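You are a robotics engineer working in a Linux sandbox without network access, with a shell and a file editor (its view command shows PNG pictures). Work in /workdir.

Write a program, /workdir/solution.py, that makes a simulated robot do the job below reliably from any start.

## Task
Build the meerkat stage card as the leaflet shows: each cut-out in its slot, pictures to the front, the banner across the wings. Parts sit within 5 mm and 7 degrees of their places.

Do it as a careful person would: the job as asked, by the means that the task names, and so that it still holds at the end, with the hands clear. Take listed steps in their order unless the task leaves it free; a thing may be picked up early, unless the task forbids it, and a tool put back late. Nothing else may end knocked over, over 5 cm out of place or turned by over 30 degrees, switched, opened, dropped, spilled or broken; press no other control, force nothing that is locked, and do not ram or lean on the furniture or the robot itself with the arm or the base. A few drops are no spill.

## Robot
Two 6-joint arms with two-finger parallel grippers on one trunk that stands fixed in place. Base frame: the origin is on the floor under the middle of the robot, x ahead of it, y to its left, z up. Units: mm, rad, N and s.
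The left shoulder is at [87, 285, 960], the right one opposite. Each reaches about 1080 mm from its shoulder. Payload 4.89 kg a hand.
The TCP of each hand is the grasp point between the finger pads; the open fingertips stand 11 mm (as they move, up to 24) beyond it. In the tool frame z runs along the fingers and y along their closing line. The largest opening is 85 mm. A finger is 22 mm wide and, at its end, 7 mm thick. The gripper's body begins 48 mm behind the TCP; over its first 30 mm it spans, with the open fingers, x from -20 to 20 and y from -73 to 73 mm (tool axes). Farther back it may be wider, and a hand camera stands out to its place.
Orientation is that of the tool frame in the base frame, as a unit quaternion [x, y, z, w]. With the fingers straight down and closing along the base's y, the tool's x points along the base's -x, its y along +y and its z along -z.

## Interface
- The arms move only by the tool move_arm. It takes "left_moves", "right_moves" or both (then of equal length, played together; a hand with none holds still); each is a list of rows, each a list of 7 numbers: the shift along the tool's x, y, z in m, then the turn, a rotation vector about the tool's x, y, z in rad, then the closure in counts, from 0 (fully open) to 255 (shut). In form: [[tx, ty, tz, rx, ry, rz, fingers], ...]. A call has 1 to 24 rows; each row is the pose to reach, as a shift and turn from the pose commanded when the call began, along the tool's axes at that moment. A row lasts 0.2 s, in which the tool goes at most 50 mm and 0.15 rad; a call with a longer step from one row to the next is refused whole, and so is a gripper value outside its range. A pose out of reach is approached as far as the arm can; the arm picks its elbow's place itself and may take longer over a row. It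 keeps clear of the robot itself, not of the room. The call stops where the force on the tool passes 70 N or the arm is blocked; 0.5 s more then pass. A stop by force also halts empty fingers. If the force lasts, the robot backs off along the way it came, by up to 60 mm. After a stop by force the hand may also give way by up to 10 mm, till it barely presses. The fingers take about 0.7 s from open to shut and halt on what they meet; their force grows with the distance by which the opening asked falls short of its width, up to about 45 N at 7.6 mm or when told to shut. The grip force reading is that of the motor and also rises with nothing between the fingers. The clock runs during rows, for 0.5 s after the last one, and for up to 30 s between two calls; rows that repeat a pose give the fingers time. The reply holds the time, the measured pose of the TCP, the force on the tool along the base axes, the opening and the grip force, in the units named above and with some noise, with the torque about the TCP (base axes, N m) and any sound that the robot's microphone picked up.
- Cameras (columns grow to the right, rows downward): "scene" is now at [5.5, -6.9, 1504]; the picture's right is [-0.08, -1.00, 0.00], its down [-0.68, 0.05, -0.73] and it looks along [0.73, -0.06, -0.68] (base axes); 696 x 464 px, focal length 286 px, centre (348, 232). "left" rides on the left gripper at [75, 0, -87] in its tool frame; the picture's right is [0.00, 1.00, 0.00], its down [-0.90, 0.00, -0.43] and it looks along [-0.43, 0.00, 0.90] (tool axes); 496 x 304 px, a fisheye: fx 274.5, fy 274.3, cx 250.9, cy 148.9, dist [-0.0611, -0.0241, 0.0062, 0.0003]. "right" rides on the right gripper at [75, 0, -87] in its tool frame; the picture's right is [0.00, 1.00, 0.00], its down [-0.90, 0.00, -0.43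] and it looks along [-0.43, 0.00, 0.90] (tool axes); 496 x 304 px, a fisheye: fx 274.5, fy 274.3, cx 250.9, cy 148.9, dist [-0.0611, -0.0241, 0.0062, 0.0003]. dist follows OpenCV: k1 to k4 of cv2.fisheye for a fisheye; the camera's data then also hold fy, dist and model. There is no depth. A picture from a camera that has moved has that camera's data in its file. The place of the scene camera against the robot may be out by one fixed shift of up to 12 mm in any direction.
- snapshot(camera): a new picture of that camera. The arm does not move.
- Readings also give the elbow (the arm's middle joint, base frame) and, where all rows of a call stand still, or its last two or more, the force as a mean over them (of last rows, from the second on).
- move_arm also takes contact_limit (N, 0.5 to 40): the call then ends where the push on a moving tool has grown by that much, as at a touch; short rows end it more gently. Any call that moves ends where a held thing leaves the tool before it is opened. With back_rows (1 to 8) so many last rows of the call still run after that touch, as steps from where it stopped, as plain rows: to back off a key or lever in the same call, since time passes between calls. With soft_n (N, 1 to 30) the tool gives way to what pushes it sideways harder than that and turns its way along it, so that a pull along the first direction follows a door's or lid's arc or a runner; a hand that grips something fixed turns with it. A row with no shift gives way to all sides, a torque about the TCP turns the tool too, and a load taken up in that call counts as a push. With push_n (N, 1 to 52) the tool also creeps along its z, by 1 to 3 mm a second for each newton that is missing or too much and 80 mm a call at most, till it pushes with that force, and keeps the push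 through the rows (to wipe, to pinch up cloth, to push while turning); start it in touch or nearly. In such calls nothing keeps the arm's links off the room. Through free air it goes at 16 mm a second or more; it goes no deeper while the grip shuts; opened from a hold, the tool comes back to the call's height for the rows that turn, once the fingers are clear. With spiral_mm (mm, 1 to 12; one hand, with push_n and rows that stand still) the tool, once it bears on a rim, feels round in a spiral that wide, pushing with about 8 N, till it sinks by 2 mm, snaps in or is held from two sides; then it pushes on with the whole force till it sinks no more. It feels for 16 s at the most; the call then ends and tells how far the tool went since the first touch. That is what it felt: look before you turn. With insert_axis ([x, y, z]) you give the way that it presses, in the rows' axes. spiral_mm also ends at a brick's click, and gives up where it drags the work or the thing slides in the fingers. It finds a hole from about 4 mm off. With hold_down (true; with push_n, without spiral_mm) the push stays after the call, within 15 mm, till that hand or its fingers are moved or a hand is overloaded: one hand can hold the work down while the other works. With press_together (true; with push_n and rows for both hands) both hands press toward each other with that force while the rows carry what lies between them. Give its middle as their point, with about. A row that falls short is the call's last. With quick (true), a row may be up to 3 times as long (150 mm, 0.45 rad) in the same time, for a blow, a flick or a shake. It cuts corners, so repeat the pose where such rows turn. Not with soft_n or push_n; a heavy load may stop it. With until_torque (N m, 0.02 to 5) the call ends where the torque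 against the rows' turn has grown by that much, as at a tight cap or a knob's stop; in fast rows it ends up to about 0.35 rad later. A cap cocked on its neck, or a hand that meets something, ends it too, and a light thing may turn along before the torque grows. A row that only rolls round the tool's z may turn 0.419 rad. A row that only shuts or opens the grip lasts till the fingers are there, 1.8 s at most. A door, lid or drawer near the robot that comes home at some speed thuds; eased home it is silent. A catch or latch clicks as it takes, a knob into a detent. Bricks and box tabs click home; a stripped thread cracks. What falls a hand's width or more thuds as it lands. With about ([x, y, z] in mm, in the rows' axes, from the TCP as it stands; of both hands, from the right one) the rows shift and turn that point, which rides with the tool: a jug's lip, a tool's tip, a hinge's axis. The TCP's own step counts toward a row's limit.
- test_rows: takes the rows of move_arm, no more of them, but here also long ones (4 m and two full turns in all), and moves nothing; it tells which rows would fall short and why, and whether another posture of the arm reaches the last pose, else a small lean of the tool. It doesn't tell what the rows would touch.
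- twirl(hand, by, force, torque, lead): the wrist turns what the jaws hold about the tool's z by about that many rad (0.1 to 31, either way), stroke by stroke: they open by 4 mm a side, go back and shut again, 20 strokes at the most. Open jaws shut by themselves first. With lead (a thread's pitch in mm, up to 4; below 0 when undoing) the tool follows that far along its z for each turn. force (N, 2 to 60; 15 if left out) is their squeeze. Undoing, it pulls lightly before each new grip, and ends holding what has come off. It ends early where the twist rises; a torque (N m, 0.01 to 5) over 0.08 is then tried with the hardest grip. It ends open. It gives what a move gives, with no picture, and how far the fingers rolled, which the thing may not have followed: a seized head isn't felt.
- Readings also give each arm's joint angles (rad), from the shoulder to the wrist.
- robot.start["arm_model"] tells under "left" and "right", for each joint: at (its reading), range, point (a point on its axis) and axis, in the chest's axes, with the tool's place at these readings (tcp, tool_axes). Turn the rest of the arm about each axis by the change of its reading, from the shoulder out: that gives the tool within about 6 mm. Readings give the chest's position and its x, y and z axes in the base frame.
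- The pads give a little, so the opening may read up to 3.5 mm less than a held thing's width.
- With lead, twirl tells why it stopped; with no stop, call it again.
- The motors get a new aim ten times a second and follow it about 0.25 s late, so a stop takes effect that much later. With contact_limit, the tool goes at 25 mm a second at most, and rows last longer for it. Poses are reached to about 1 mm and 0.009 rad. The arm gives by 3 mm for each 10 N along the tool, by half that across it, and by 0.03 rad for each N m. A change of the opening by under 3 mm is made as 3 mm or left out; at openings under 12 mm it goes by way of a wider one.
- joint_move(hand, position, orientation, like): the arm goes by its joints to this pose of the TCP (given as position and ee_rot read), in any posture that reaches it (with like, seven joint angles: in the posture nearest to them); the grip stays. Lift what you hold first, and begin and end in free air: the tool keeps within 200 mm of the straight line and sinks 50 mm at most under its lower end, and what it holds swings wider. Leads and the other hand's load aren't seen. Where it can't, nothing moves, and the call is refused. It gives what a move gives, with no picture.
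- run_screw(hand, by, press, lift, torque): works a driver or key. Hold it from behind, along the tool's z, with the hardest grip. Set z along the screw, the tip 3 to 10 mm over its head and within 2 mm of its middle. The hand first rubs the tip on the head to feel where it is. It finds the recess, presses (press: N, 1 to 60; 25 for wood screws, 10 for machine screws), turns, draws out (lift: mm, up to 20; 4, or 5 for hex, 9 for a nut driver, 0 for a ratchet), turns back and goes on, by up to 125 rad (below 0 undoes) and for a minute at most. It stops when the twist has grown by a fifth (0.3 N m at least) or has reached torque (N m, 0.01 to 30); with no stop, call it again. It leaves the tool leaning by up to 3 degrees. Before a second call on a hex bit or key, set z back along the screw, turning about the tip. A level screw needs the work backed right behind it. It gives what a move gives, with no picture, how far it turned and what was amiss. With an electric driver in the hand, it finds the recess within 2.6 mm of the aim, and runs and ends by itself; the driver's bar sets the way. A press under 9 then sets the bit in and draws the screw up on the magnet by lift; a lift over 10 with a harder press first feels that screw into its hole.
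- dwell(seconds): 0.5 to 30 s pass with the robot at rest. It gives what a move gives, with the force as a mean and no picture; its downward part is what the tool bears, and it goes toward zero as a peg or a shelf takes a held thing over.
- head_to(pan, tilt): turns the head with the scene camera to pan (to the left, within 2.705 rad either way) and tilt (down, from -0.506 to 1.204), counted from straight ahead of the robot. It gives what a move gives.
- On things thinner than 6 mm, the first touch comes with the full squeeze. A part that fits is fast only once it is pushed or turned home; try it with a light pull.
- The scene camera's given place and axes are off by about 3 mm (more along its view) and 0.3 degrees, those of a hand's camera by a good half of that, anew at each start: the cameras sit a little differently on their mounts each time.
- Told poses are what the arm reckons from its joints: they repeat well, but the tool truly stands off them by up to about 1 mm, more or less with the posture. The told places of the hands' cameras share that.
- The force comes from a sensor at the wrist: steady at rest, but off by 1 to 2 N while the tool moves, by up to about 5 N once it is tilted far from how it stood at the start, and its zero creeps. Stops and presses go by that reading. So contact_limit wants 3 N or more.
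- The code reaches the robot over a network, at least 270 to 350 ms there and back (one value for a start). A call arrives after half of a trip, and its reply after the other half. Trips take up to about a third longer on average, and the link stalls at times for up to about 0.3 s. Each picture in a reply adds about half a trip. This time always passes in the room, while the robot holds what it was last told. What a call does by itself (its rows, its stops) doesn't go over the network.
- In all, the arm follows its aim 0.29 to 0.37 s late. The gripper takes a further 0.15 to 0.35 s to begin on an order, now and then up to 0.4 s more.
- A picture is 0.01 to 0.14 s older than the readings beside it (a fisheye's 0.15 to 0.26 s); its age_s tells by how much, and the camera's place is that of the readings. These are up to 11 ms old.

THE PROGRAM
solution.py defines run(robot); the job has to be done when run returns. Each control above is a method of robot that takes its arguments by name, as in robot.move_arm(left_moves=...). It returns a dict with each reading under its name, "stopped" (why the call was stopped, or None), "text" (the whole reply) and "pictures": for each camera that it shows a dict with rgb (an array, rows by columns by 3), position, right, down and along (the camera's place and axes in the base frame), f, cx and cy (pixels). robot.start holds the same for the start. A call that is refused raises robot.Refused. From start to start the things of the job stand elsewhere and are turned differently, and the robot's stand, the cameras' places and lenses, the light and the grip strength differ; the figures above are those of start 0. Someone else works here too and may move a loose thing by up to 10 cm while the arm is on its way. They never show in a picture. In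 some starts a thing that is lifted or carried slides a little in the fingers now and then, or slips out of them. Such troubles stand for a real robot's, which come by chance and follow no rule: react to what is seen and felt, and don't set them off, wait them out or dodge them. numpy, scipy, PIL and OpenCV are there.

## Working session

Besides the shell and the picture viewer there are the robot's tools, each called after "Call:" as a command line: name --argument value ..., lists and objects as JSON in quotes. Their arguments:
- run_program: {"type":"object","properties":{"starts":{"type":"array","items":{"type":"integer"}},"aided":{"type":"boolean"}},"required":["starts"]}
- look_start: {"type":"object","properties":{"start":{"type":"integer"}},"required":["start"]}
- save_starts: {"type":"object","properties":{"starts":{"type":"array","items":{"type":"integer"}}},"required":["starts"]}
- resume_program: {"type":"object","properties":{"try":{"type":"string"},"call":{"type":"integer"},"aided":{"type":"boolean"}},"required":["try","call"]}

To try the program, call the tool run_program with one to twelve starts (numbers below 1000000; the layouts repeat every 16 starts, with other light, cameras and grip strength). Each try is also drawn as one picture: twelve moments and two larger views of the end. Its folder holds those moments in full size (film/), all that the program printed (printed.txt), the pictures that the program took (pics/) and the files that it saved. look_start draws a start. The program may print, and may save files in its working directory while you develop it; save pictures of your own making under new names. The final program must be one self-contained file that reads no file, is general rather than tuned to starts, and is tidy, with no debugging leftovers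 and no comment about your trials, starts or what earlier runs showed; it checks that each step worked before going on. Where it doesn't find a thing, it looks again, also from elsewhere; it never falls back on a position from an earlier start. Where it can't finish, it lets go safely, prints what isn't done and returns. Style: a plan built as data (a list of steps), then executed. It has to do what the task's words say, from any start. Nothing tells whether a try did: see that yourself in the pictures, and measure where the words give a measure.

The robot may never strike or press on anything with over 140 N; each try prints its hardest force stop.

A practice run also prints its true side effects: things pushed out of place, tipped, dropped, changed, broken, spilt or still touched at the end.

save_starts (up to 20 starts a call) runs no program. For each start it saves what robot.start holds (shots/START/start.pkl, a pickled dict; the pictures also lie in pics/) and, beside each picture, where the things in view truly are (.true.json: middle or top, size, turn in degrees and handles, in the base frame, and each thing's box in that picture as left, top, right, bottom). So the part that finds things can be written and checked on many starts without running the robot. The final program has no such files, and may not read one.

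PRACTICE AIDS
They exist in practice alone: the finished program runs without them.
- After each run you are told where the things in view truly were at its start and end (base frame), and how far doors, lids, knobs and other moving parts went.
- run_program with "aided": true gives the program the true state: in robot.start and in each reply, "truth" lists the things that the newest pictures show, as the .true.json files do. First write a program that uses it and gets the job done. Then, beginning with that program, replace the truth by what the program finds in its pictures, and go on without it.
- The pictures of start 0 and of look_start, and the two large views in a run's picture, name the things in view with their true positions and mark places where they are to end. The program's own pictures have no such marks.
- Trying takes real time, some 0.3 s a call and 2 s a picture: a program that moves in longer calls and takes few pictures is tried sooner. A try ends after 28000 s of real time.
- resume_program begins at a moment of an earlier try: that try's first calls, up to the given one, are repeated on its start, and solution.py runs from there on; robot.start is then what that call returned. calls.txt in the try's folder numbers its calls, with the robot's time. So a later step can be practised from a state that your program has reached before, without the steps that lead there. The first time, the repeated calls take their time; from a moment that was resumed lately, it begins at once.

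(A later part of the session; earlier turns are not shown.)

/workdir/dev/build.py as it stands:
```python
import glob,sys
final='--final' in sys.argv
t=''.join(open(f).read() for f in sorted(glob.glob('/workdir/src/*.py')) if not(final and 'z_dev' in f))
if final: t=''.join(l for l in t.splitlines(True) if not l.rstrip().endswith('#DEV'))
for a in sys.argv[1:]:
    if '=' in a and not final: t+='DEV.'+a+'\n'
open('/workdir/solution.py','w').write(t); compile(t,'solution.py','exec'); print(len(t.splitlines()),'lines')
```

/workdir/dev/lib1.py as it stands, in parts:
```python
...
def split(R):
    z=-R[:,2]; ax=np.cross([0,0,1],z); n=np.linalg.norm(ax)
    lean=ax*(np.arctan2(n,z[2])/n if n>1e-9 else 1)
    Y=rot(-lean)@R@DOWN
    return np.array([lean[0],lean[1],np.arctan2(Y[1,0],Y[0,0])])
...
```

Call:
run_program --starts '[100,101,102,105]' --aided false

```text
start 100: the program ran to its end; ended at 979 s after 381 calls; force stops 0; side effects: none; picture: runs/023_start100/film.png
truly, at the start (base frame, mm): sky panel middle [965.0, 325.0, 807.0], turned -90.0 degrees; sun cut-out middle [910.0, 285.0, 800.0], turned -90.0 degrees; high dune cut-out middle [855.0, -285.0, 777.0], turned -90.0 degrees; low dune cut-out middle [800.0, 280.0, 772.0], turned -90.0 degrees; tree cut-out middle [910.0, -190.0, 793.0], turned -90.0 degrees; termite mound cut-out middle [855.0, 325.0, 781.0], turned -90.0 degrees; trotting meerkat cut-out middle [800.0, 380.0, 777.0], turned -90.0 degrees; standing meerkat cut-out middle [855.0, 387.0, 790.0], turned -90.0 degrees; meerkat pup cut-out middle [745.0, 263.0, 771.0], turned -90.0 degrees; grass cut-out middle [745.0, 385.0, 762.0], turned -90.0 degrees; grass cut-out middle [855.0, -175.0, 762.0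], turned -90.0 degrees; boulder cut-out middle [745.0, 325.0, 762.0], turned -90.0 degrees; aloe cut-out middle [855.0, 263.0, 768.0], turned -90.0 degrees; purple wing middle [910.0, 385.0, 811.0], turned -90.0 degrees; purple wing middle [910.0, -300.0, 811.0], turned -90.0 degrees; greeting banner middle [800.0, -245.0, 763.0], turned -90.0 degrees
truly, at the end (base frame, mm): sky panel middle [946.0, 50.0, 807.0], turned -90.0 degrees; sun cut-out middle [920.0, 3.0, 800.0], turned -90.0 degrees; high dune cut-out middle [892.0, 98.0, 777.0], turned -90.0 degrees; low dune cut-out middle [892.0, 2.0, 772.0], turned -91.0 degrees; tree cut-out middle [864.0, 107.0, 793.0], turned -90.0 degrees; termite mound cut-out middle [864.0, -18.0, 781.0], turned -90.0 degrees; trotting meerkat cut-out middle [836.0, 106.0, 777.0], turned -90.0 degrees; standing meerkat cut-out middle [836.0, 50.0, 790.0], turned -90.0 degrees; meerkat pup cut-out middle [836.0, 4.0, 771.0], turned -90.0 degrees; grass cut-out middle [806.0, 120.0, 762.0], turned -90.0 degrees; grass cut-out middle [806.0, -20.0, 762.0], turned -90.0 degrees; boulder cut-out middle [806.0, 74.0, 762.0], turned -90.0 degrees; aloe cut-out middle [806.0, 28.0, 768.0], turned -90.0 degrees; purple wing middle [806.0, 160.0, 811.0], turned 0.0 degrees; purple wing middle [806.0, -60.0, 811.0], turned 180.0 degrees; greeting banner middle [806.0, 51.0, 867.0], turned -90.0 degrees
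set up the trotting meerkat: the right arm did not get through: it fell short
set up the grass: the grass slipped out of the fingers
The stage card is built.

start 101: the program ran to its end; ended at 881 s after 344 calls; force stops 0; side effects: none; picture: runs/023_start101/film.png
truly, at the start (base frame, mm): sky panel middle [915.0, 325.0, 807.0], turned -90.0 degrees; sun cut-out middle [860.0, 285.0, 800.0], turned -90.0 degrees; high dune cut-out middle [805.0, -285.0, 777.0], turned -90.0 degrees; low dune cut-out middle [750.0, 280.0, 772.0], turned -90.0 degrees; tree cut-out middle [860.0, -190.0, 793.0], turned -90.0 degrees; termite mound cut-out middle [805.0, 325.0, 781.0], turned -90.0 degrees; trotting meerkat cut-out middle [750.0, 380.0, 777.0], turned -90.0 degrees; standing meerkat cut-out middle [805.0, 387.0, 790.0], turned -90.0 degrees; meerkat pup cut-out middle [695.0, 263.0, 771.0], turned -90.0 degrees; grass cut-out middle [695.0, 385.0, 762.0], turned -90.0 degrees; grass cut-out middle [805.0, -175.0, 762.0], turned -90.0 degrees; boulder cut-out middle [695.0, 325.0, 762.0], turned -90.0 degrees; aloe cut-out middle [805.0, 263.0, 768.0], turned -90.0 degrees; purple wing middle [860.0, 385.0, 811.0], turned -90.0 degrees; purple wing middle [860.0, -300.0, 811.0], turned -90.0 degrees; greeting banner middle [750.0, -245.0, 763.0], turned -90.0 degrees
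truly, at the end (base frame, mm): sky panel middle [898.0, 50.0, 807.0], turned -90.0 degrees; sun cut-out middle [870.0, 2.0, 800.0], turned -90.0 degrees; high dune cut-out middle [842.0, 98.0, 777.0], turned -90.0 degrees; low dune cut-out middle [842.0, 2.0, 772.0], turned -90.0 degrees; tree cut-out middle [814.0, 108.0, 793.0], turned -90.0 degrees; termite mound cut-out middle [814.0, -18.0, 781.0], turned -90.0 degrees; trotting meerkat cut-out middle [786.0, 106.0, 777.0], turned -90.0 degrees; standing meerkat cut-out middle [786.0, 50.0, 790.0], turned -90.0 degrees; meerkat pup cut-out middle [786.0, 4.0, 771.0], turned -90.0 degrees; grass cut-out middle [756.0, 120.0, 762.0], turned -90.0 degrees; grass cut-out middle [756.0, -20.0, 762.0], turned -90.0 degrees; boulder cut-out middle [756.0, 74.0, 762.0], turned -90.0 degrees; aloe cut-out middle [756.0, 28.0, 768.0], turned -90.0 degrees; purple wing middle [755.0, 160.0, 811.0], turned 0.0 degrees; purple wing middle [756.0, -60.0, 811.0], turned -180.0 degrees; greeting banner middle [755.0, 50.0, 867.0], turned -90.0 degrees
set up the trotting meerkat: the right arm did not get through: it fell short
The stage card is built.

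start 102: the program ran to its end; ended at 1024 s after 385 calls; force stops 0; side effects: none; picture: runs/023_start102/film.png
truly, at the start (base frame, mm): sky panel middle [915.0, 225.0, 807.0], turned -90.0 degrees; sun cut-out middle [860.0, 185.0, 800.0], turned -90.0 degrees; high dune cut-out middle [805.0, -385.0, 777.0], turned -90.0 degrees; low dune cut-out middle [750.0, 180.0, 772.0], turned -90.0 degrees; tree cut-out middle [860.0, -290.0, 793.0], turned -90.0 degrees; termite mound cut-out middle [805.0, 225.0, 781.0], turned -90.0 degrees; trotting meerkat cut-out middle [750.0, 280.0, 777.0], turned -90.0 degrees; standing meerkat cut-out middle [805.0, 287.0, 790.0], turned -90.0 degrees; meerkat pup cut-out middle [695.0, 163.0, 771.0], turned -90.0 degrees; grass cut-out middle [695.0, 285.0, 762.0], turned -90.0 degrees; grass cut-out middle [805.0, -275.0, 762.0], turned -90.0 degrees; boulder cut-out middle [695.0, 225.0, 762.0], turned -90.0 degrees; aloe cut-out middle [805.0, 163.0, 768.0], turned -90.0 degrees; purple wing middle [860.0, 285.0, 811.0], turned -90.0 degrees; purple wing middle [860.0, -400.0, 811.0], turned -90.0 degrees; greeting banner middle [750.0, -345.0, 763.0], turned -90.0 degrees
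truly, at the end (base frame, mm): sky panel middle [898.0, -50.0, 807.0], turned -90.0 degrees; sun cut-out middle [870.0, -98.0, 800.0], turned -90.0 degrees; high dune cut-out middle [842.0, -2.0, 777.0], turned -90.0 degrees; low dune cut-out middle [842.0, -98.0, 772.0], turned -90.0 degrees; tree cut-out middle [814.0, 8.0, 793.0], turned -90.0 degrees; termite mound cut-out middle [814.0, -118.0, 781.0], turned -90.0 degrees; trotting meerkat cut-out middle [786.0, 6.0, 777.0], turned -90.0 degrees; standing meerkat cut-out middle [786.0, -50.0, 790.0], turned -90.0 degrees; meerkat pup cut-out middle [786.0, -96.0, 771.0], turned -90.0 degrees; grass cut-out middle [756.0, 20.0, 762.0], turned -90.0 degrees; grass cut-out middle [756.0, -120.0, 762.0], turned -90.0 degrees; boulder cut-out middle [756.0, -26.0, 762.0], turned -90.0 degrees; aloe cut-out middle [756.0, -72.0, 768.0], turned -90.0 degrees; purple wing middle [756.0, 60.0, 811.0], turned -180.0 degrees; purple wing middle [755.0, -160.0, 811.0], turned 180.0 degrees; greeting banner middle [756.0, -50.0, 867.0], turned -90.0 degrees
set up the wing: the wing slipped out of the fingers
The stage card is built.

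start 105: the program ran to its end; ended at 976 s after 362 calls; force stops 0; side effects: none; picture: runs/023_start105/film.png
truly, at the start (base frame, mm): sky panel middle [965.0, 275.0, 807.0], turned -90.0 degrees; sun cut-out middle [910.0, 235.0, 800.0], turned -90.0 degrees; high dune cut-out middle [855.0, -335.0, 777.0], turned -90.0 degrees; low dune cut-out middle [800.0, 230.0, 772.0], turned -90.0 degrees; tree cut-out middle [910.0, -240.0, 793.0], turned -90.0 degrees; termite mound cut-out middle [855.0, 275.0, 781.0], turned -90.0 degrees; trotting meerkat cut-out middle [800.0, 330.0, 777.0], turned -90.0 degrees; standing meerkat cut-out middle [855.0, 337.0, 790.0], turned -90.0 degrees; meerkat pup cut-out middle [745.0, 213.0, 771.0], turned -90.0 degrees; grass cut-out middle [745.0, 335.0, 762.0], turned -90.0 degrees; grass cut-out middle [855.0, -225.0, 762.0], turned -90.0 degrees; boulder cut-out middle [745.0, 275.0, 762.0], turned -90.0 degrees; aloe cut-out middle [855.0, 213.0, 768.0], turned -90.0 degrees; purple wing middle [910.0, 335.0, 811.0], turned -90.0 degrees; purple wing middle [910.0, -350.0, 811.0], turned -90.0 degrees; greeting banner middle [800.0, -295.0, 763.0], turned -90.0 degrees
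truly, at the end (base frame, mm): sky panel middle [948.0, 0.0, 807.0], turned -90.0 degrees; sun cut-out middle [920.0, -48.0, 800.0], turned -90.0 degrees; high dune cut-out middle [892.0, 48.0, 777.0], turned -90.0 degrees; low dune cut-out middle [892.0, -48.0, 772.0], turned -90.0 degrees; tree cut-out middle [864.0, 57.0, 793.0], turned -90.0 degrees; termite mound cut-out middle [864.0, -67.0, 781.0], turned -90.0 degrees; trotting meerkat cut-out middle [836.0, 56.0, 777.0], turned -90.0 degrees; standing meerkat cut-out middle [836.0, 0.0, 790.0], turned -90.0 degrees; meerkat pup cut-out middle [836.0, -46.0, 771.0], turned -90.0 degrees; grass cut-out middle [806.0, 70.0, 762.0], turned -90.0 degrees; grass cut-out middle [806.0, -70.0, 762.0], turned -90.0 degrees; boulder cut-out middle [806.0, 24.0, 762.0], turned -89.0 degrees; aloe cut-out middle [806.0, -22.0, 768.0], turned -90.0 degrees; purple wing middle [806.0, 110.0, 811.0], turned 0.0 degrees; purple wing middle [806.0, -110.0, 811.0], turned -180.0 degrees; greeting banner middle [806.0, -1.0, 867.0], turned -90.0 degrees
set up the standing meerkat: the standing meerkat has shifted in the fingers
set up the aloe: the aloe slipped out of the fingers
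The stage card is built.
```

View /workdir/runs/023_start100/film.png

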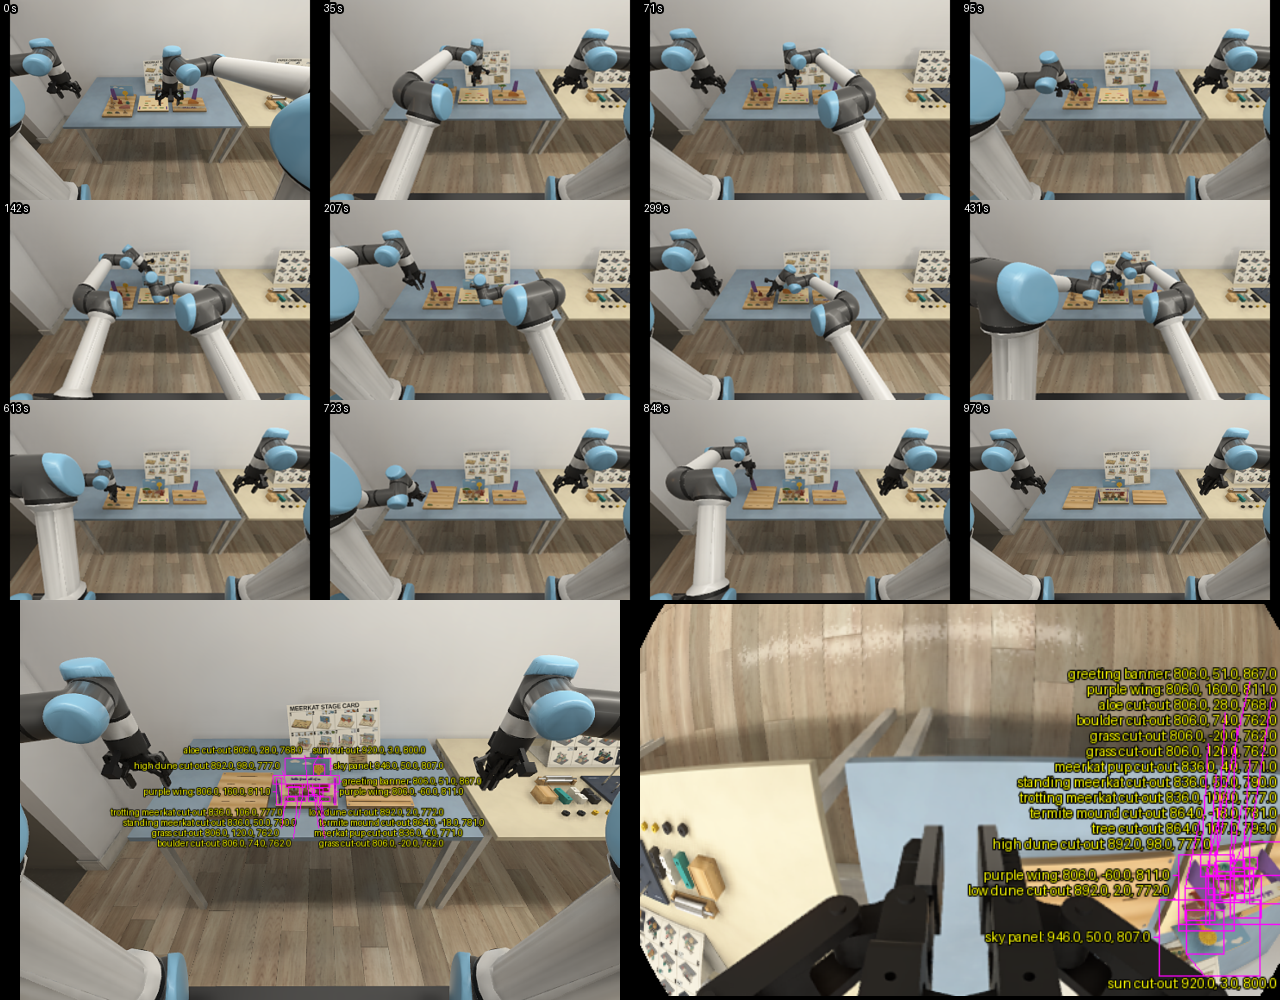

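```bash
cd /workdir && ls runs/023_start100 && head -5 runs/023_start100/calls.txt | cut -c1-300 && grep -n -i "short\|would" runs/023_start10[01]/calls.txt | cut -c1-400 | head; cat dev/res.py
```

```text
calls.txt
film
film.png
pics
printed.txt
solution.py
1 1.9 s move_arm
2 5.7 s move_arm
3 7.0 s head_to
4 8.3 s dwell
5 8.8 s snapshot
# summary of a run: python3 dev/res.py 014 [all]  (only parts with events unless 'all')
import sys,glob,re
for d in sorted(glob.glob('/workdir/runs/%s*'%sys.argv[1])):
    try: L=open(d+'/dev.txt').read().split('\n')
    except: continue
    lines=[''];last=None;name=None
    for l in L:
        if '== ' in l:
            m=re.search(r'\[(\d+) .*== (\w+) (.*) (left|right) lean (\S+) .*merit (\S+)',l)
            if m[3]!=name: lines.append('\n  '+m[3][:9]+':'); name=m[3]
            t=' <%s %s %s %s>'%(m[1],m[2],m[4][0],m[5])
            if not lines[-1].endswith(t): lines[-1]+=t
        elif 'lowered' in l: lines[-1]+=' v%.0f'%float(l.split()[-2])
        elif '] card' in l:
            m=re.search(r'(\S+) (\S+) \[([^\]]*)\]$',l); x=[float(t) for t in m[3].split()]; lines[-1]+=' (%s %.0f %.0f %.0f)'%(m[2],x[0],x[1],x[5])
        elif 'TROUBLE' in l or 'again' in l or '!!' in l:
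            t=re.sub(r'\s+',' ',re.sub(r'^\[.*?\] ','',l)).replace('TROUBLE the ','T:').replace('!! ','')
            t=re.sub(r'(\d\d+)\.\d*',r'\1',t)
            if t!=last: lines[-1]+=' **'+l.split()[0][1:]+' '+t[:120]
            last=t
        elif ' mv ' in l and ('sound' in l or 'blocked' in l): lines[-1]+=' {'+l[l.index('gap'):][:130]+'}'
    print('#',d.split('/')[-1],[l for l in L if l.startswith('[')][-1].split(']')[0],''.join(l[:1500] for l in lines if '**' in l or '{' in l or 'all' in sys.argv))
```

```bash
cd /workdir && cp solution.py dev/final_023.py && python3 dev/build.py SABOTAGE=0.3
```

```text
1834 lines
```

Call:
run_program --starts '[96,103,107,109]' --aided true

```text
start 96: the program ran to its end; ended at 1305 s after 478 calls; force stops 0; side effects: none; picture: runs/024_start96/film.png
truly, at the start (base frame, mm): sky panel middle [915.0, 275.0, 807.0], turned -90.0 degrees; sun cut-out middle [860.0, 235.0, 800.0], turned -90.0 degrees; high dune cut-out middle [805.0, -335.0, 777.0], turned -90.0 degrees; low dune cut-out middle [750.0, 230.0, 772.0], turned -90.0 degrees; tree cut-out middle [860.0, -240.0, 793.0], turned -90.0 degrees; termite mound cut-out middle [805.0, 275.0, 781.0], turned -90.0 degrees; trotting meerkat cut-out middle [750.0, 330.0, 777.0], turned -90.0 degrees; standing meerkat cut-out middle [805.0, 337.0, 790.0], turned -90.0 degrees; meerkat pup cut-out middle [695.0, 213.0, 771.0], turned -90.0 degrees; grass cut-out middle [695.0, 335.0, 762.0], turned -90.0 degrees; grass cut-out middle [805.0, -225.0, 762.0], turned -90.0 degrees; boulder cut-out middle [695.0, 275.0, 762.0], turned -90.0 degrees; aloe cut-out middle [805.0, 213.0, 768.0], turned -90.0 degrees; purple wing middle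 [860.0, 335.0, 811.0], turned -90.0 degrees; purple wing middle [860.0, -350.0, 811.0], turned -90.0 degrees; greeting banner middle [750.0, -295.0, 763.0], turned -90.0 degrees
truly, at the end (base frame, mm): sky panel middle [898.0, 0.0, 807.0], turned -90.0 degrees; sun cut-out middle [870.0, -47.0, 800.0], turned -90.0 degrees; high dune cut-out middle [842.0, 48.0, 777.0], turned -90.0 degrees; low dune cut-out middle [842.0, -48.0, 772.0], turned -90.0 degrees; tree cut-out middle [814.0, 57.0, 793.0], turned -90.0 degrees; termite mound cut-out middle [814.0, -68.0, 781.0], turned -90.0 degrees; trotting meerkat cut-out middle [786.0, 56.0, 777.0], turned -89.0 degrees; standing meerkat cut-out middle [786.0, 0.0, 790.0], turned -89.0 degrees; meerkat pup cut-out middle [786.0, -46.0, 771.0], turned -90.0 degrees; grass cut-out middle [756.0, 70.0, 762.0], turned -90.0 degrees; grass cut-out middle [756.0, -70.0, 762.0], turned -90.0 degrees; boulder cut-out middle [756.0, 24.0, 762.0], turned -90.0 degrees; aloe cut-out middle [756.0, -22.0, 768.0], turned -90.0 degrees; purple wing middle [757.0, 110.0, 811.0], turned 0.0 degrees; purple wing middle [756.0, -110.0, 811.0], turned -180.0 degrees; greeting banner middle [756.0, -1.0, 867.0], turned -90.0 degrees
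set up the sun: the sun slipped out of the fingers
set up the low dune: the low dune slipped out of the fingers
set up the meerkat pup: the meerkat pup slipped out of the fingers
The stage card is built.

start 103: the program ran to its end; ended at 1423 s after 531 calls; force stops 0; side effects: none; picture: runs/024_start103/film.png
truly, at the start (base frame, mm): sky panel middle [915.0, 325.0, 807.0], turned -90.0 degrees; sun cut-out middle [860.0, 285.0, 800.0], turned -90.0 degrees; high dune cut-out middle [805.0, -285.0, 777.0], turned -90.0 degrees; low dune cut-out middle [750.0, 280.0, 772.0], turned -90.0 degrees; tree cut-out middle [860.0, -190.0, 793.0], turned -90.0 degrees; termite mound cut-out middle [805.0, 325.0, 781.0], turned -90.0 degrees; trotting meerkat cut-out middle [750.0, 380.0, 777.0], turned -90.0 degrees; standing meerkat cut-out middle [805.0, 387.0, 790.0], turned -90.0 degrees; meerkat pup cut-out middle [695.0, 263.0, 771.0], turned -90.0 degrees; grass cut-out middle [695.0, 385.0, 762.0], turned -90.0 degrees; grass cut-out middle [805.0, -175.0, 762.0], turned -90.0 degrees; boulder cut-out middle [695.0, 325.0, 762.0], turned -90.0 degrees; aloe cut-out middle [805.0, 263.0, 768.0], turned -90.0 degrees; purple wing middle [860.0, 385.0, 811.0], turned -90.0 degrees; purple wing middle [860.0, -300.0, 811.0], turned -90.0 degrees; greeting banner middle [750.0, -245.0, 763.0], turned -90.0 degrees
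truly, at the end (base frame, mm): sky panel middle [898.0, 50.0, 807.0], turned -90.0 degrees; sun cut-out middle [870.0, 2.0, 800.0], turned -90.0 degrees; high dune cut-out middle [842.0, 98.0, 777.0], turned -90.0 degrees; low dune cut-out middle [842.0, 2.0, 772.0], turned -90.0 degrees; tree cut-out middle [814.0, 108.0, 793.0], turned -90.0 degrees; termite mound cut-out middle [814.0, -17.0, 781.0], turned -89.0 degrees; trotting meerkat cut-out middle [786.0, 106.0, 777.0], turned -89.0 degrees; standing meerkat cut-out middle [786.0, 50.0, 790.0], turned -90.0 degrees; meerkat pup cut-out middle [786.0, 4.0, 771.0], turned -90.0 degrees; grass cut-out middle [756.0, 120.0, 762.0], turned -90.0 degrees; grass cut-out middle [756.0, -20.0, 762.0], turned -90.0 degrees; boulder cut-out middle [756.0, 74.0, 762.0], turned -90.0 degrees; aloe cut-out middle [756.0, 28.0, 768.0], turned -90.0 degrees; purple wing middle [756.0, 160.0, 811.0], turned 0.0 degrees; purple wing middle [756.0, -60.0, 811.0], turned 180.0 degrees; greeting banner middle [756.0, 50.0, 867.0], turned -90.0 degrees
set up the sky: the left arm did not get through: it fell short
set up the sky: the sky has shifted in the fingers
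set up the sun: the sun slipped out of the fingers
set up the high dune: the high dune slipped out of the fingers
set up the trotting meerkat: the right arm did not get through: it fell short
set up the aloe: the aloe slipped out of the fingers
set up the grass: the grass slipped out of the fingers
The stage card is built.

start 107: the program ran to its end; ended at 462 s after 156 calls; force stops 0; side effects: none; picture: runs/024_start107/film.png
truly, at the start (base frame, mm): sky panel middle [965.0, 325.0, 807.0], turned -90.0 degrees; sun cut-out middle [910.0, 285.0, 800.0], turned -90.0 degrees; high dune cut-out middle [855.0, -285.0, 777.0], turned -90.0 degrees; low dune cut-out middle [800.0, 280.0, 772.0], turned -90.0 degrees; tree cut-out middle [910.0, -190.0, 793.0], turned -90.0 degrees; termite mound cut-out middle [855.0, 325.0, 781.0], turned -90.0 degrees; trotting meerkat cut-out middle [800.0, 380.0, 777.0], turned -90.0 degrees; standing meerkat cut-out middle [855.0, 387.0, 790.0], turned -90.0 degrees; meerkat pup cut-out middle [745.0, 263.0, 771.0], turned -90.0 degrees; grass cut-out middle [745.0, 385.0, 762.0], turned -90.0 degrees; grass cut-out middle [855.0, -175.0, 762.0], turned -90.0 degrees; boulder cut-out middle [745.0, 325.0, 762.0], turned -90.0 degrees; aloe cut-out middle [855.0, 263.0, 768.0], turned -90.0 degrees; purple wing middle [910.0, 385.0, 811.0], turned -90.0 degrees; purple wing middle [910.0, -300.0, 811.0], turned -90.0 degrees; greeting banner middle [800.0, -245.0, 763.0], turned -90.0 degrees
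truly, at the end (base frame, mm): sky panel middle [831.0, 67.0, 759.0], turned -121.0 degrees; sun cut-out middle [910.0, 285.0, 800.0], turned -90.0 degrees; high dune cut-out middle [855.0, -285.0, 777.0], turned -90.0 degrees; low dune cut-out middle [800.0, 280.0, 772.0], turned -90.0 degrees; tree cut-out middle [910.0, -190.0, 793.0], turned -90.0 degrees; termite mound cut-out middle [855.0, 325.0, 781.0], turned -90.0 degrees; trotting meerkat cut-out middle [800.0, 380.0, 777.0], turned -90.0 degrees; standing meerkat cut-out middle [855.0, 387.0, 790.0], turned -90.0 degrees; meerkat pup cut-out middle [745.0, 263.0, 771.0], turned -90.0 degrees; grass cut-out middle [745.0, 385.0, 762.0], turned -90.0 degrees; grass cut-out middle [855.0, -175.0, 762.0], turned -90.0 degrees; boulder cut-out middle [745.0, 325.0, 762.0], turned -90.0 degrees; aloe cut-out middle [855.0, 263.0, 768.0], turned -90.0 degrees; purple wing middle [910.0, 385.0, 811.0], turned -90.0 degrees; purple wing middle [910.0, -300.0, 811.0], turned -90.0 degrees; greeting banner middle [800.0, -245.0, 763.0], turned -90.0 degrees
set up the sky: the sky slipped out of the fingers
set up the sky: the sky slipped out of the fingers
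set up the sky: the fingers can't get at the sky where it lies
set up the sky: the fingers can't get at the sky where it lies
set up the sky: the fingers can't get at the sky where it lies
set up the sky: the fingers can't get at the sky where it lies
set up the sky: the fingers can't get at the sky where it lies
set up the sky: the fingers can't get at the sky where it lies
set up the sky: the fingers can't get at the sky where it lies
set up the sky: the fingers can't get at the sky where it lies
Not done: set up the sky; set up the sun; set up the high dune; set up the low dune; set up the termite mound; set up the tree; set up the trotting meerkat; set up the meerkat pup; set up the standing meerkat; set up the boulder; set up the aloe; set up the grass; set up the grass; set up the wing; set up the wing; set up the banner; take the hands clear

start 109: the program ran to its end; ended at 1761 s after 668 calls; force stops 0; side effects: none; picture: runs/024_start109/film.png
truly, at the start (base frame, mm): sky panel middle [965.0, 225.0, 807.0], turned -90.0 degrees; sun cut-out middle [910.0, 185.0, 800.0], turned -90.0 degrees; high dune cut-out middle [855.0, -385.0, 777.0], turned -90.0 degrees; low dune cut-out middle [800.0, 180.0, 772.0], turned -90.0 degrees; tree cut-out middle [910.0, -290.0, 793.0], turned -90.0 degrees; termite mound cut-out middle [855.0, 225.0, 781.0], turned -90.0 degrees; trotting meerkat cut-out middle [800.0, 280.0, 777.0], turned -90.0 degrees; standing meerkat cut-out middle [855.0, 287.0, 790.0], turned -90.0 degrees; meerkat pup cut-out middle [745.0, 163.0, 771.0], turned -90.0 degrees; grass cut-out middle [745.0, 285.0, 762.0], turned -90.0 degrees; grass cut-out middle [855.0, -275.0, 762.0], turned -90.0 degrees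; boulder cut-out middle [745.0, 225.0, 762.0], turned -90.0 degrees; aloe cut-out middle [855.0, 163.0, 768.0], turned -90.0 degrees; purple wing middle [910.0, 285.0, 811.0], turned -90.0 degrees; purple wing middle [910.0, -400.0, 811.0], turned -90.0 degrees; greeting banner middle [800.0, -345.0, 763.0], turned -90.0 degrees
truly, at the end (base frame, mm): sky panel middle [949.0, -49.0, 807.0], turned -90.0 degrees; sun cut-out middle [921.0, -97.0, 800.0], turned -90.0 degrees; high dune cut-out middle [893.0, -1.0, 777.0], turned -90.0 degrees; low dune cut-out middle [893.0, -98.0, 772.0], turned -90.0 degrees; tree cut-out middle [865.0, 8.0, 793.0], turned -90.0 degrees; termite mound cut-out middle [866.0, -118.0, 781.0], turned -90.0 degrees; trotting meerkat cut-out middle [837.0, 7.0, 777.0], turned -89.0 degrees; standing meerkat cut-out middle [837.0, -50.0, 790.0], turned -89.0 degrees; meerkat pup cut-out middle [838.0, -96.0, 771.0], turned -90.0 degrees; grass cut-out middle [807.0, 20.0, 762.0], turned -90.0 degrees; grass cut-out middle [808.0, -120.0, 762.0], turned -90.0 degrees; boulder cut-out middle [807.0, -26.0, 762.0], turned -90.0 degrees; aloe cut-out middle [807.0, -72.0, 768.0], turned -90.0 degrees; purple wing middle [807.0, 60.0, 811.0], turned 0.0 degrees; purple wing middle [808.0, -160.0, 811.0], turned 0.0 degrees; greeting banner middle [807.0, -50.0, 867.0], turned -90.0 degrees
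set up the sky: the sky slipped out of the fingers
set up the sun: the sun slipped out of the fingers
set up the trotting meerkat: the trotting meerkat slipped out of the fingers
set up the trotting meerkat: the trotting meerkat doesn't go into its slot
set up the grass: the grass slipped out of the fingers
set up the wing: the wing slipped out of the fingers
The stage card is built.
```

```bash
cd /workdir && python3 dev/res.py 024 | cut -c1-1500; grep -n "short" runs/024_start103/dev.txt | cut -c1-420
```

```text
# 024_start103 [526 1413s 
  sky: <51 take l 20> **57 sabotage sky **59 T:left arm did not get through: it fell short (0.39 4 -17 -24) (0.85 -73 -14 -19) **64 T:sky has shifted in the fingers <66 pass r -50> (0.69 -2 1 -5) (0.95 -0 -2 -3) v0 (0.76 1 0 2)
  sun: <88 take l 20> **95 sabotage sun **97 T:sun slipped out of the fingers (0.2 45 16 243) (0.17 12 9 244) **111 guess 0.77 0.9 [928 218 759] [ 0. -0.01 1. ] **123 guess 0.81 0.9 [928 218 759] [-0. -0.01 1. ] **123 true [[[928, 219, 759], -94, 90]] **123 rescue width 12 fingers [-0.01 0. -1. ] tips [ 0. 34 2.54] <123 take l 180> <129 pass r -10> (0.91 -0 5 5) (0.93 1 -2 -2) v-0 (0.99 0 -0 4)
  high dune: <149 take l 40> **156 sabotage high dune **158 T:high dune slipped out of the fingers (0.48 17 4 -9) (0.26 14 -2 -58) **174 guess 0.52 0.75 [834 20 796 ] [ 0.49 0.87 -0.02] **188 guess 0.54 0.78 [833 20 796] [ 0.49 0.87 -0. ] **188 true [[[834, 21, 797], -91, 29]] **188 rescue width 3.0 fingers [-0.01 -0.49 -0.87] tips [-7.48 42 0. ] <188 take l 0> (0.99 -1 0 -9) v0 (0.99 0 0 1)
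  trotting : <268 take l -40> **278 T:right arm did not get through: it fell short (0.87 0 0 -17) v1 (0.89 -0 0 -9)
  aloe: <340 take l -20> **347 sabotage aloe **349 T:aloe slipped out of the fingers (0.21 7 -1 49) (0.36 -10 -1 91) **363 guess 0.5 0.88 [774 234 759] [ 0. -0. -1.] **375 guess 0.48 0.89 [774 234 759] [ 0. -0. -1.] **375 true [[[774, 235, 759], -90, 90]] **375 rescue width 36 fingers [ 0. -0. -1.] tips [ 0. 11 -0.07] <375 take l 180> <381 pass r -20> (0.71 1 3 2) (0.95 0 -2 -9) v-0 (0.73 1 1 23)
  grass: <400 take l 10> (0.89 -0 -0 -19) v0 (0.64 -1 -2 -1) <417 take r 0> **423 sabotage grass **425 T:grass slipped out of the fingers (0.35 5 -1 8) (0.39 4 -8 -21) **439 guess 0.52 0.9 [ 776 -146 759] [-0. -0. -1.] **451 guess 0.52 0.88 [ 776 -146 759] [-0. -0. -1.] **451 true [[[756, 120, 762], -90, 0], [[776, -147, 759], -90, 90]] **451 rescue width 42 fingers [ 0. 0. -1.] tips [0. 2.09 0.98] <451 take r 180> <457 pass l 0> (0.8 0 1 -21) (0.96 -0 1 48) v1 (0.69 0 -1 -1)
# 024_start107 [152 435s 
  sky: <51 take l 40> **57 T:sky slipped out of the fingers (0.54 0 -1 4) (0.39 -9 18 1) **71 guess 0.27 0.65 [961 324 823] [-0.02 -1. -0.03] **83 guess 0.31 0.59 [961 324 822] [-0. -1. -0.04] **83 true [[[963, 325, 807], -90, 3]] (0.49 1 -1 0) (0.18 -14 6 -174) **95 guess 0.29 0.88 [962 324 808] [-0. 1. -0.04] **107 guess 0.28 0.84 [962 324 808 ] [ 0. 1. -0.05] **107 true [[[963, 325, 807], -90, 3]] **107 rescue width 3.0 fingers [ 0.04 -0.64 -0.76] tips [ 62 102 0. ] <107 take l 40> <112 pass r -60> (0.96 0 1 5) **123 sabotage sky **125 T:sky slipped out of the fingers (0.17 32 8 99) (0.31 15 12 16) **140 guess 0.71 0.9 [830 66 761 ] [ 0. -0. 1.] **152 guess 0.77 0.92 [830 66 761 ] [ 0. -0. 1.] **152 true [[[831, 67, 759], -121, 90]] **152 T:fingers can't get at the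 sky where it lies
# 024_start109 [663 1752s 
  sky: <51 take l 60> **57 sabotage sky **59 T:sky slipped out of the fingers (0.14 28 18 0) (0.37 -5 18 2) **73 guess 0.37 0.77 [931 173 813 ] [-0. 0.88 -0.48] **85 guess 0.36 0.8 [931 173 813] [ 0. 0.88 -0.48] **85 true [[[932, 174, 813], -90, 29]] **85 rescue width 3.0 fingers [ 0.48 -0. -0.88] tips [ -1.48 100 0. ] <85 take l 0> <91 pass r -60> (0.93 -1 1 -2) (1.0 -1 -1 1) v13 v13 v13 v13 v13 v-1 (0.63 0 -0 5)
  sun: <122 take l 40> <128 pass r -40> (0.88 0 0 0) **139 sabotage sun **141 T:sun slipped out of the fingers (0.21 -42 6 -78) (0.33 1 -17 -16) **155 guess 0.53 0.92 [890 -84 759] [-0. 0. 1.] **167 guess 0.59 0.93 [890 -84 759] [-0. 0. 1.] **167 true [[[891, -84, 759], -89, 90]] **167 rescue width 12 fingers [ 0. 0. -1.] tips [ 0. 34 2.54] <167 take r 180> <173 pass l 0> (0.95 -2 5 -1) <181 pass r -60> (0.9 -0 -0 -1) (0.98 -1 -0 -4) v-1 (0.92 -0 0 3)
  trotting : <290 take r -50> **297 sabotage trotting meerkat **299 T:trotting meerkat slipped out of the fingers (0.21 -1 15 -1) (0.3 -4 -11 297) **313 guess 0.62 0.75 [777 159 759] [-0. 0. -1.] **325 guess 0.67 0.76 [776 159 759] [ 0. -0. -1.] **325 true [[[777, 160, 759], 0.0, 90]] **325 rescue width 46 fingers [ 0. 0. -1.] tips [-10 9. 1.78] <325 take l 180> <331 pass r -40> (0.62 2 -1 -12) (0.88 -1 -0 -1) v14 v14 v14 v14 v14 v12 v12 v11 v9 v6 v3 **367 T:trotting meerkat doesn't go into its slot (0.77 1 -2 15) v13 v13 v13 v13 v13 v13 v11 v11 v11 v-1 (0.94 -1 0 -9)
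  grass: <465 take l 10> (1.0 0 -1 -20) v1 (0.7 -0 -0 86) <483 take r 0> **490 sabotage grass **492 T:grass slipped out of the fingers (0.23 -6 -1 -7) (0.38 4 -8 -1) **506 guess 0.51 0.52 [ 805 -196 751] [-0.13 -0.42 -0.9 ] **518 guess 0.41 0.84 [ 808 -191 750] [ 0.1 -0.36 -0.93] **518 true [[[807, 20, 762], -90, 0], [[809, -191, 749], -163, 115]] **518 rescue width 41 fingers [ 0.02 -0.37 -0.93] tips [ 4.47 -4.53 0.88] <518 take l 180> <526 pass r 0> (0.68 -2 2 -50) (0.91 3 -1 103) v14 v14 v14 v14 v14 v11 v0 (0.76 -0 -1 -3)
  wing: <559 take l 0> (0.97 1 -1 7) v-0 (0.63 1 0 -0) <576 take r 0> **582 sabotage wing **584 T:wing slipped out of the fingers (0.07 -2 4 -14) (0.3 -1 -12 36) **598 guess 0.69 0.93 [ 820 -261 777] [-0.18 0.24 0.95] **610 guess 0.68 0.94 [ 820 -261 777] [-0.18 0.24 0.95] **610 true [[[807, 60, 811], 0.0, 0], [[821, -261, 777], -126, 76]] **610 rescue width 40 fingers [-0.3 0. -0.95] tips [ 0. 34 -0.61] <610 take r 180> <616 pass l -70> (1.0 -0 0 -17) <624 pass r 0> (0.97 -1 1 -2) (0.99 1 1 -0) v0 (0.84 -1 -0 -2)
# 024_start96 [473 1295s 
  sun: <67 take l 20> **73 sabotage sun **75 T:sun slipped out of the fingers (0.16 -38 -9 -235) (0.26 2 -3 -184) **89 guess 0.43 0.9 [882 90 810] [-0.01 0.95 0.3 ] **101 guess 0.41 0.91 [882 90 810 ] [-0.01 0.95 0.3 ] **101 true [[[882, 90, 811], -90, 18]] **101 rescue width 12 fingers [ 0.69 0.01 -0.72] tips [ 0. 35 2.23] <101 take l 0> <107 pass r 0> (0.74 1 6 28) (0.73 -0 -1 -17) v14 v14 v0 (1.0 -0 -0 5)
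  low dune: <148 take r -40> **154 sabotage low dune **156 T:low dune slipped out of the fingers (0.25 15 5 67) (0.18 14 -2 -64) **171 guess 0.63 0.82 [815 101 759 ] [0. 0. 1.] **183 guess 0.62 0.86 [815 101 759 ] [0. 0. 1.] **183 true [[[815, 101, 759], -100, 90]] **183 rescue width 38 fingers [ 0. -0. -1.] tips [ 0. -17 -0.26] <183 take l 180> <189 pass r -20> (0.81 0 -4 13) (0.83 0 5 -22) (0.96 -0 0 -4) v15 v1 (0.71 -0 0 3)
  meerkat p: <269 take l 0> **276 sabotage meerkat pup **278 T:meerkat pup slipped out of the fingers (0.39 0 -7 -16) **292 guess 0.95 0.87 [796 9. 759 ] [-0. -0. 1.] **304 guess 0.98 0.84 [796 8.94 759 ] [-0. -0. 1.] **304 true [[[797, 8.0, 759], -91, 90]] **304 rescue width 33 fingers [-0. 0. -1.] tips [ 5.46 -5.53 0.41] <304 take l 180> <310 pass r 0> (0.91 -1 -1 -24) (1.0 1 2 -9) v15 v1 (0.87 0 0 -17)
58:[59 130s] TROUBLE the left arm did not get through: it fell short
304:      mv r 19 [576.8  33.4 921.8] err [ -4.4 -71.9  16.9  -6.3 102.2  -0.4] f [ 0.1  0.7 -0.7] gap 85.1   right hand out of reach, approached as far as the arm can: row 15 (row 15: the arm would meet the other arm; short by 7.0 mm and 0.017 rad)
305:[278 739s] TROUBLE the right arm did not get through: it fell short
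```

```bash
cd /workdir && python3 - <<'E'
import glob,re,collections
C=collections.Counter();n=0
for d in sorted(glob.glob('runs/0[12]*_start*')):
    try: P=open(d+'/printed.txt').read()
    except: continue
    try: L=open(d+'/dev.txt').read().split('\n')
    except: L=None
    n+=1; ev=[]
    if L is None:
        ev=[(m,'?') for m in re.findall(r'the ([a-z ]+) slipped',P)]
    else:
        sab=-99;take=0
        for i,l in enumerate(L):
            if 'sabotage' in l: sab=i
            if 'TROUBLE' in l and 'slipped' in l and i-sab>4:
                prev=[x for x in L[:i] if ' mv ' in x][-1]
                ev.append((re.search(r'the ([a-z ]+) slipped',l)[1],prev.strip()[:38]))
    for e in ev: C[e[0]]+=1
    if ev: print(d[5:],ev)
print(n,C)
E
sed -n 50,60p runs/024_start107/dev.txt | cut -c1-200; sed -n 292,312p runs/024_start103/dev.txt | cut -c1-200
```

```text
012_start9 [('sun', 'mv l 7 [909.8 249.  897.7] err [-0.1 -')]
015_start6 [('high dune', 'mv r 7 [ 804.4 -363.7  853.8] err [-0.'), ('low dune', 'mv r 15 [ 843.1 -128.5  859.1] err [ 1')]
016_start24 [('aloe', 'mv l 7 [805.8 213.6 821.9] err [ 0.6  ')]
016_start29 [('wing', 'mv l 7 [909.6 283.9 911.5] err [ 0.  -')]
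016_start37 [('low dune', 'mv r 7 [749.  258.2 830.7] err [ 0.2 -')]
018_start48 [('wing', 'mv r 7 [ 860.7 -350.7  913.5] err [-0.'), ('wing', 'mv r 7 [ 859.9 -350.8  912.4] err [-0.')]
018_start54 [('wing', 'mv r 15 [ 806.2 -276.8  912.9] err [  '), ('wing', 'mv r 8 [ 774.1 -439.4  832.6] err [ 0.')]
019_start57 [('sky', 'mv l 10 [955.6 114.2 909. ] err [ 6.1 ')]
021_start69 [('trotting meerkat', 'mv l 7 [750.7 351.7 847.3] err [ 0.1 -')]
022_start84 [('wing', 'mv r 15 [ 853.9 -171.9  912.2] err [  ')]
023_start100 [('grass', '?')]
023_start102 [('wing', '?')]
023_start105 [('aloe', '?')]
024_start107 [('sky', 'mv l 7 [964.7 340.2 905.5] err [-0.9 -')]
55 Counter({'wing': 7, 'low dune': 2, 'aloe': 2, 'sky': 2, 'sun': 1, 'high dune': 1, 'trotting meerkat': 1, 'grass': 1})
      mv r 11 [ 560.3 -449.7 1050.9] err [0.4 0.2 0.8 2.  0.  4. ] f [-0.1  0.2  0.6] gap 85.1  
      mv l 1 [ 559.5  450.  1049.6] err [-0.2  0.2 -0.1  0.   0.   0. ] f [0.  0.3 0. ] gap 12.8  
      mv l 20 [965.1 341.2 903.8] err [ 0.1  1.4 -1.2  4.2  3.5 -1.5] f [-0.1  1.5 -0.3] gap 12.8  
      mv l 8 [964.8 340.4 875.4] err [-0.2  0.6  0.4  4.2  0.9 -0.6] f [-0.1  1.2 -0.3] gap 12.8 {'contact_limit': 8} 
      mv l 1 [965.6 340.6 876.2] err [ 0.8  0.2  0.8 -7.6  0.6  5.8] f [-0.5  1.7  0.6] gap 2.9  
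      mv l 7 [964.7 340.2 905.5] err [-0.9 -0.4 -0.7  2.7  0.   0. ] f [ 0.4  1.3 -1.1] gap 0.0  stopped in row 7 (left hand): the held thing left the tool; the commanded pose is now the 
[57 132s] TROUBLE the sky slipped out of the fingers
      mv l 5 [928.5 343.3 955.5] err [-0.  -0.1  0.   0.   0.   0. ] f [ 0.6  1.4 -0.5] gap 0.0  
      mv l 21 [825.9 325.2 935.4] err [ 0.1 -0.2  0.1 -2.4 -4.1  1.6] f [-0.1  0.3  0.8] gap 0.0  
      mv l 1 [825.9 325.3 935.4] err [0.  0.1 0.  0.  0.  0. ] f [0.  0.4 0.7] gap 85.1  
      mv l 10 [877.6 399.5 943.9] err [ 0.3  0.   0.   2.9  6.5 -1.7] f [-0.6  0.4  0.4] gap 85.1  
[268 704s] plinth 0.96 [ 0.1  -0.37  0.21  1.12  0.5  -1.01]
[268 704s] card tree 0.95 0.85 [ 0.42  0.28  0.02  0.   -0.    5.1 ]
[268 704s] == take trotting meerkat left lean -40 tips [12.2 40.8] cam -1.0 merit -3.36
      mv r 24 [ 603.3 -354.9 1019.6] err [-0.6  0.1 -0.4  1.8 -1.2 -0.8] f [-0.8 -0.4 -0.1] gap 12.8  
      mv r 7 [ 561.1 -450.4 1050.4] err [ 1.1 -0.4  0.4  2.  -2.   0. ] f [-0.2 -0.2 -0.2] gap 12.8  
      mv l 1 [712.8 107.5 867.4] err [0.  0.1 0.1 0.  0.  0. ] f [-1.8  0.1  0.3] gap 12.8  
      mv l 23 [750.  351.9 847.1] err [-0.2  0.1 -0.2 -2.1  0.5  2.7] f [-0.2 -0.3 -0.5] gap 12.8  
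      mv l 8 [750.1 351.7 817.7] err [-0.1 -0.1  0.4 -2.1  0.5  2.7] f [-0.7  1.   0.5] gap 12.8 {'contact_limit': 8} 
      mv l 1 [750.1 351.7 817.8] err [0.  0.  0.1 0.  0.  0. ] f [-0.5  0.9  0.6] gap 2.9  
      mv l 7 [749.9 351.7 847.9] err [-0.2  0.   0.1  0.   0.   0. ] f [-0.9  0.6 -0.4] gap 2.9  
      mv l 15 [784.8  77.8 846.3] err [-1.5  0.1 -1.  -1.   0.9 -0.3] f [-0.9  0.6 -0.2] gap 2.9  
      mv r 1 [ 561.2 -450.3 1050.3] err [ 0.1  0.1 -0.1  0.   2.  -2. ] f [-0.3 -0.3  0. ] gap 85.1  
      mv r 19 [576.8  33.4 921.8] err [ -4.4 -71.9  16.9  -6.3 102.2  -0.4] f [ 0.1  0.7 -0.7] gap 85.1   right hand out of reach, approached as far as the arm can: row 15 (row 15: the arm would meet 
[278 739s] TROUBLE the right arm did not get through: it fell short
      mv r 17 [ 561.4 -450.8 1049. ] err [ 1.4 -0.8 -1.   0.  -2.   4. ] f [-0.3 -0.1 -0.2] gap 85.1  
      mv l 3 [786.8  77.9 847.1] err [ 0.5  0.2 -0.2 -1.   0.9 -0.3] f [-0.5  0.5 -0.1] gap 2.9  
      mv r 24 [643.8  35.2 892.2] err [ 0.6  0.9  1.2  6.4  2.2 -4.8] f [ 0.   0.7 -0.5] gap 85.1  
      mv r 3 [645.9  54.1 884.2] err [-0.7 -0.4 -0.2 -3.7 -1.2  5.6] f [ 0.5  0.3 -0.2] gap 85.1  
[283 752s] plinth 1.0 [ 0.2  -0.25  0.17  0.02  0.19 -2.22]
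[284 752s] plinth 0.95 [-0.29 -0.18  0.13  0.13 -0.89 -1.53]
[284 752s] card trotting meerkat 0.81 0.87 [  0.26   0.07  -0.02   0.     0.   -17.26]
```

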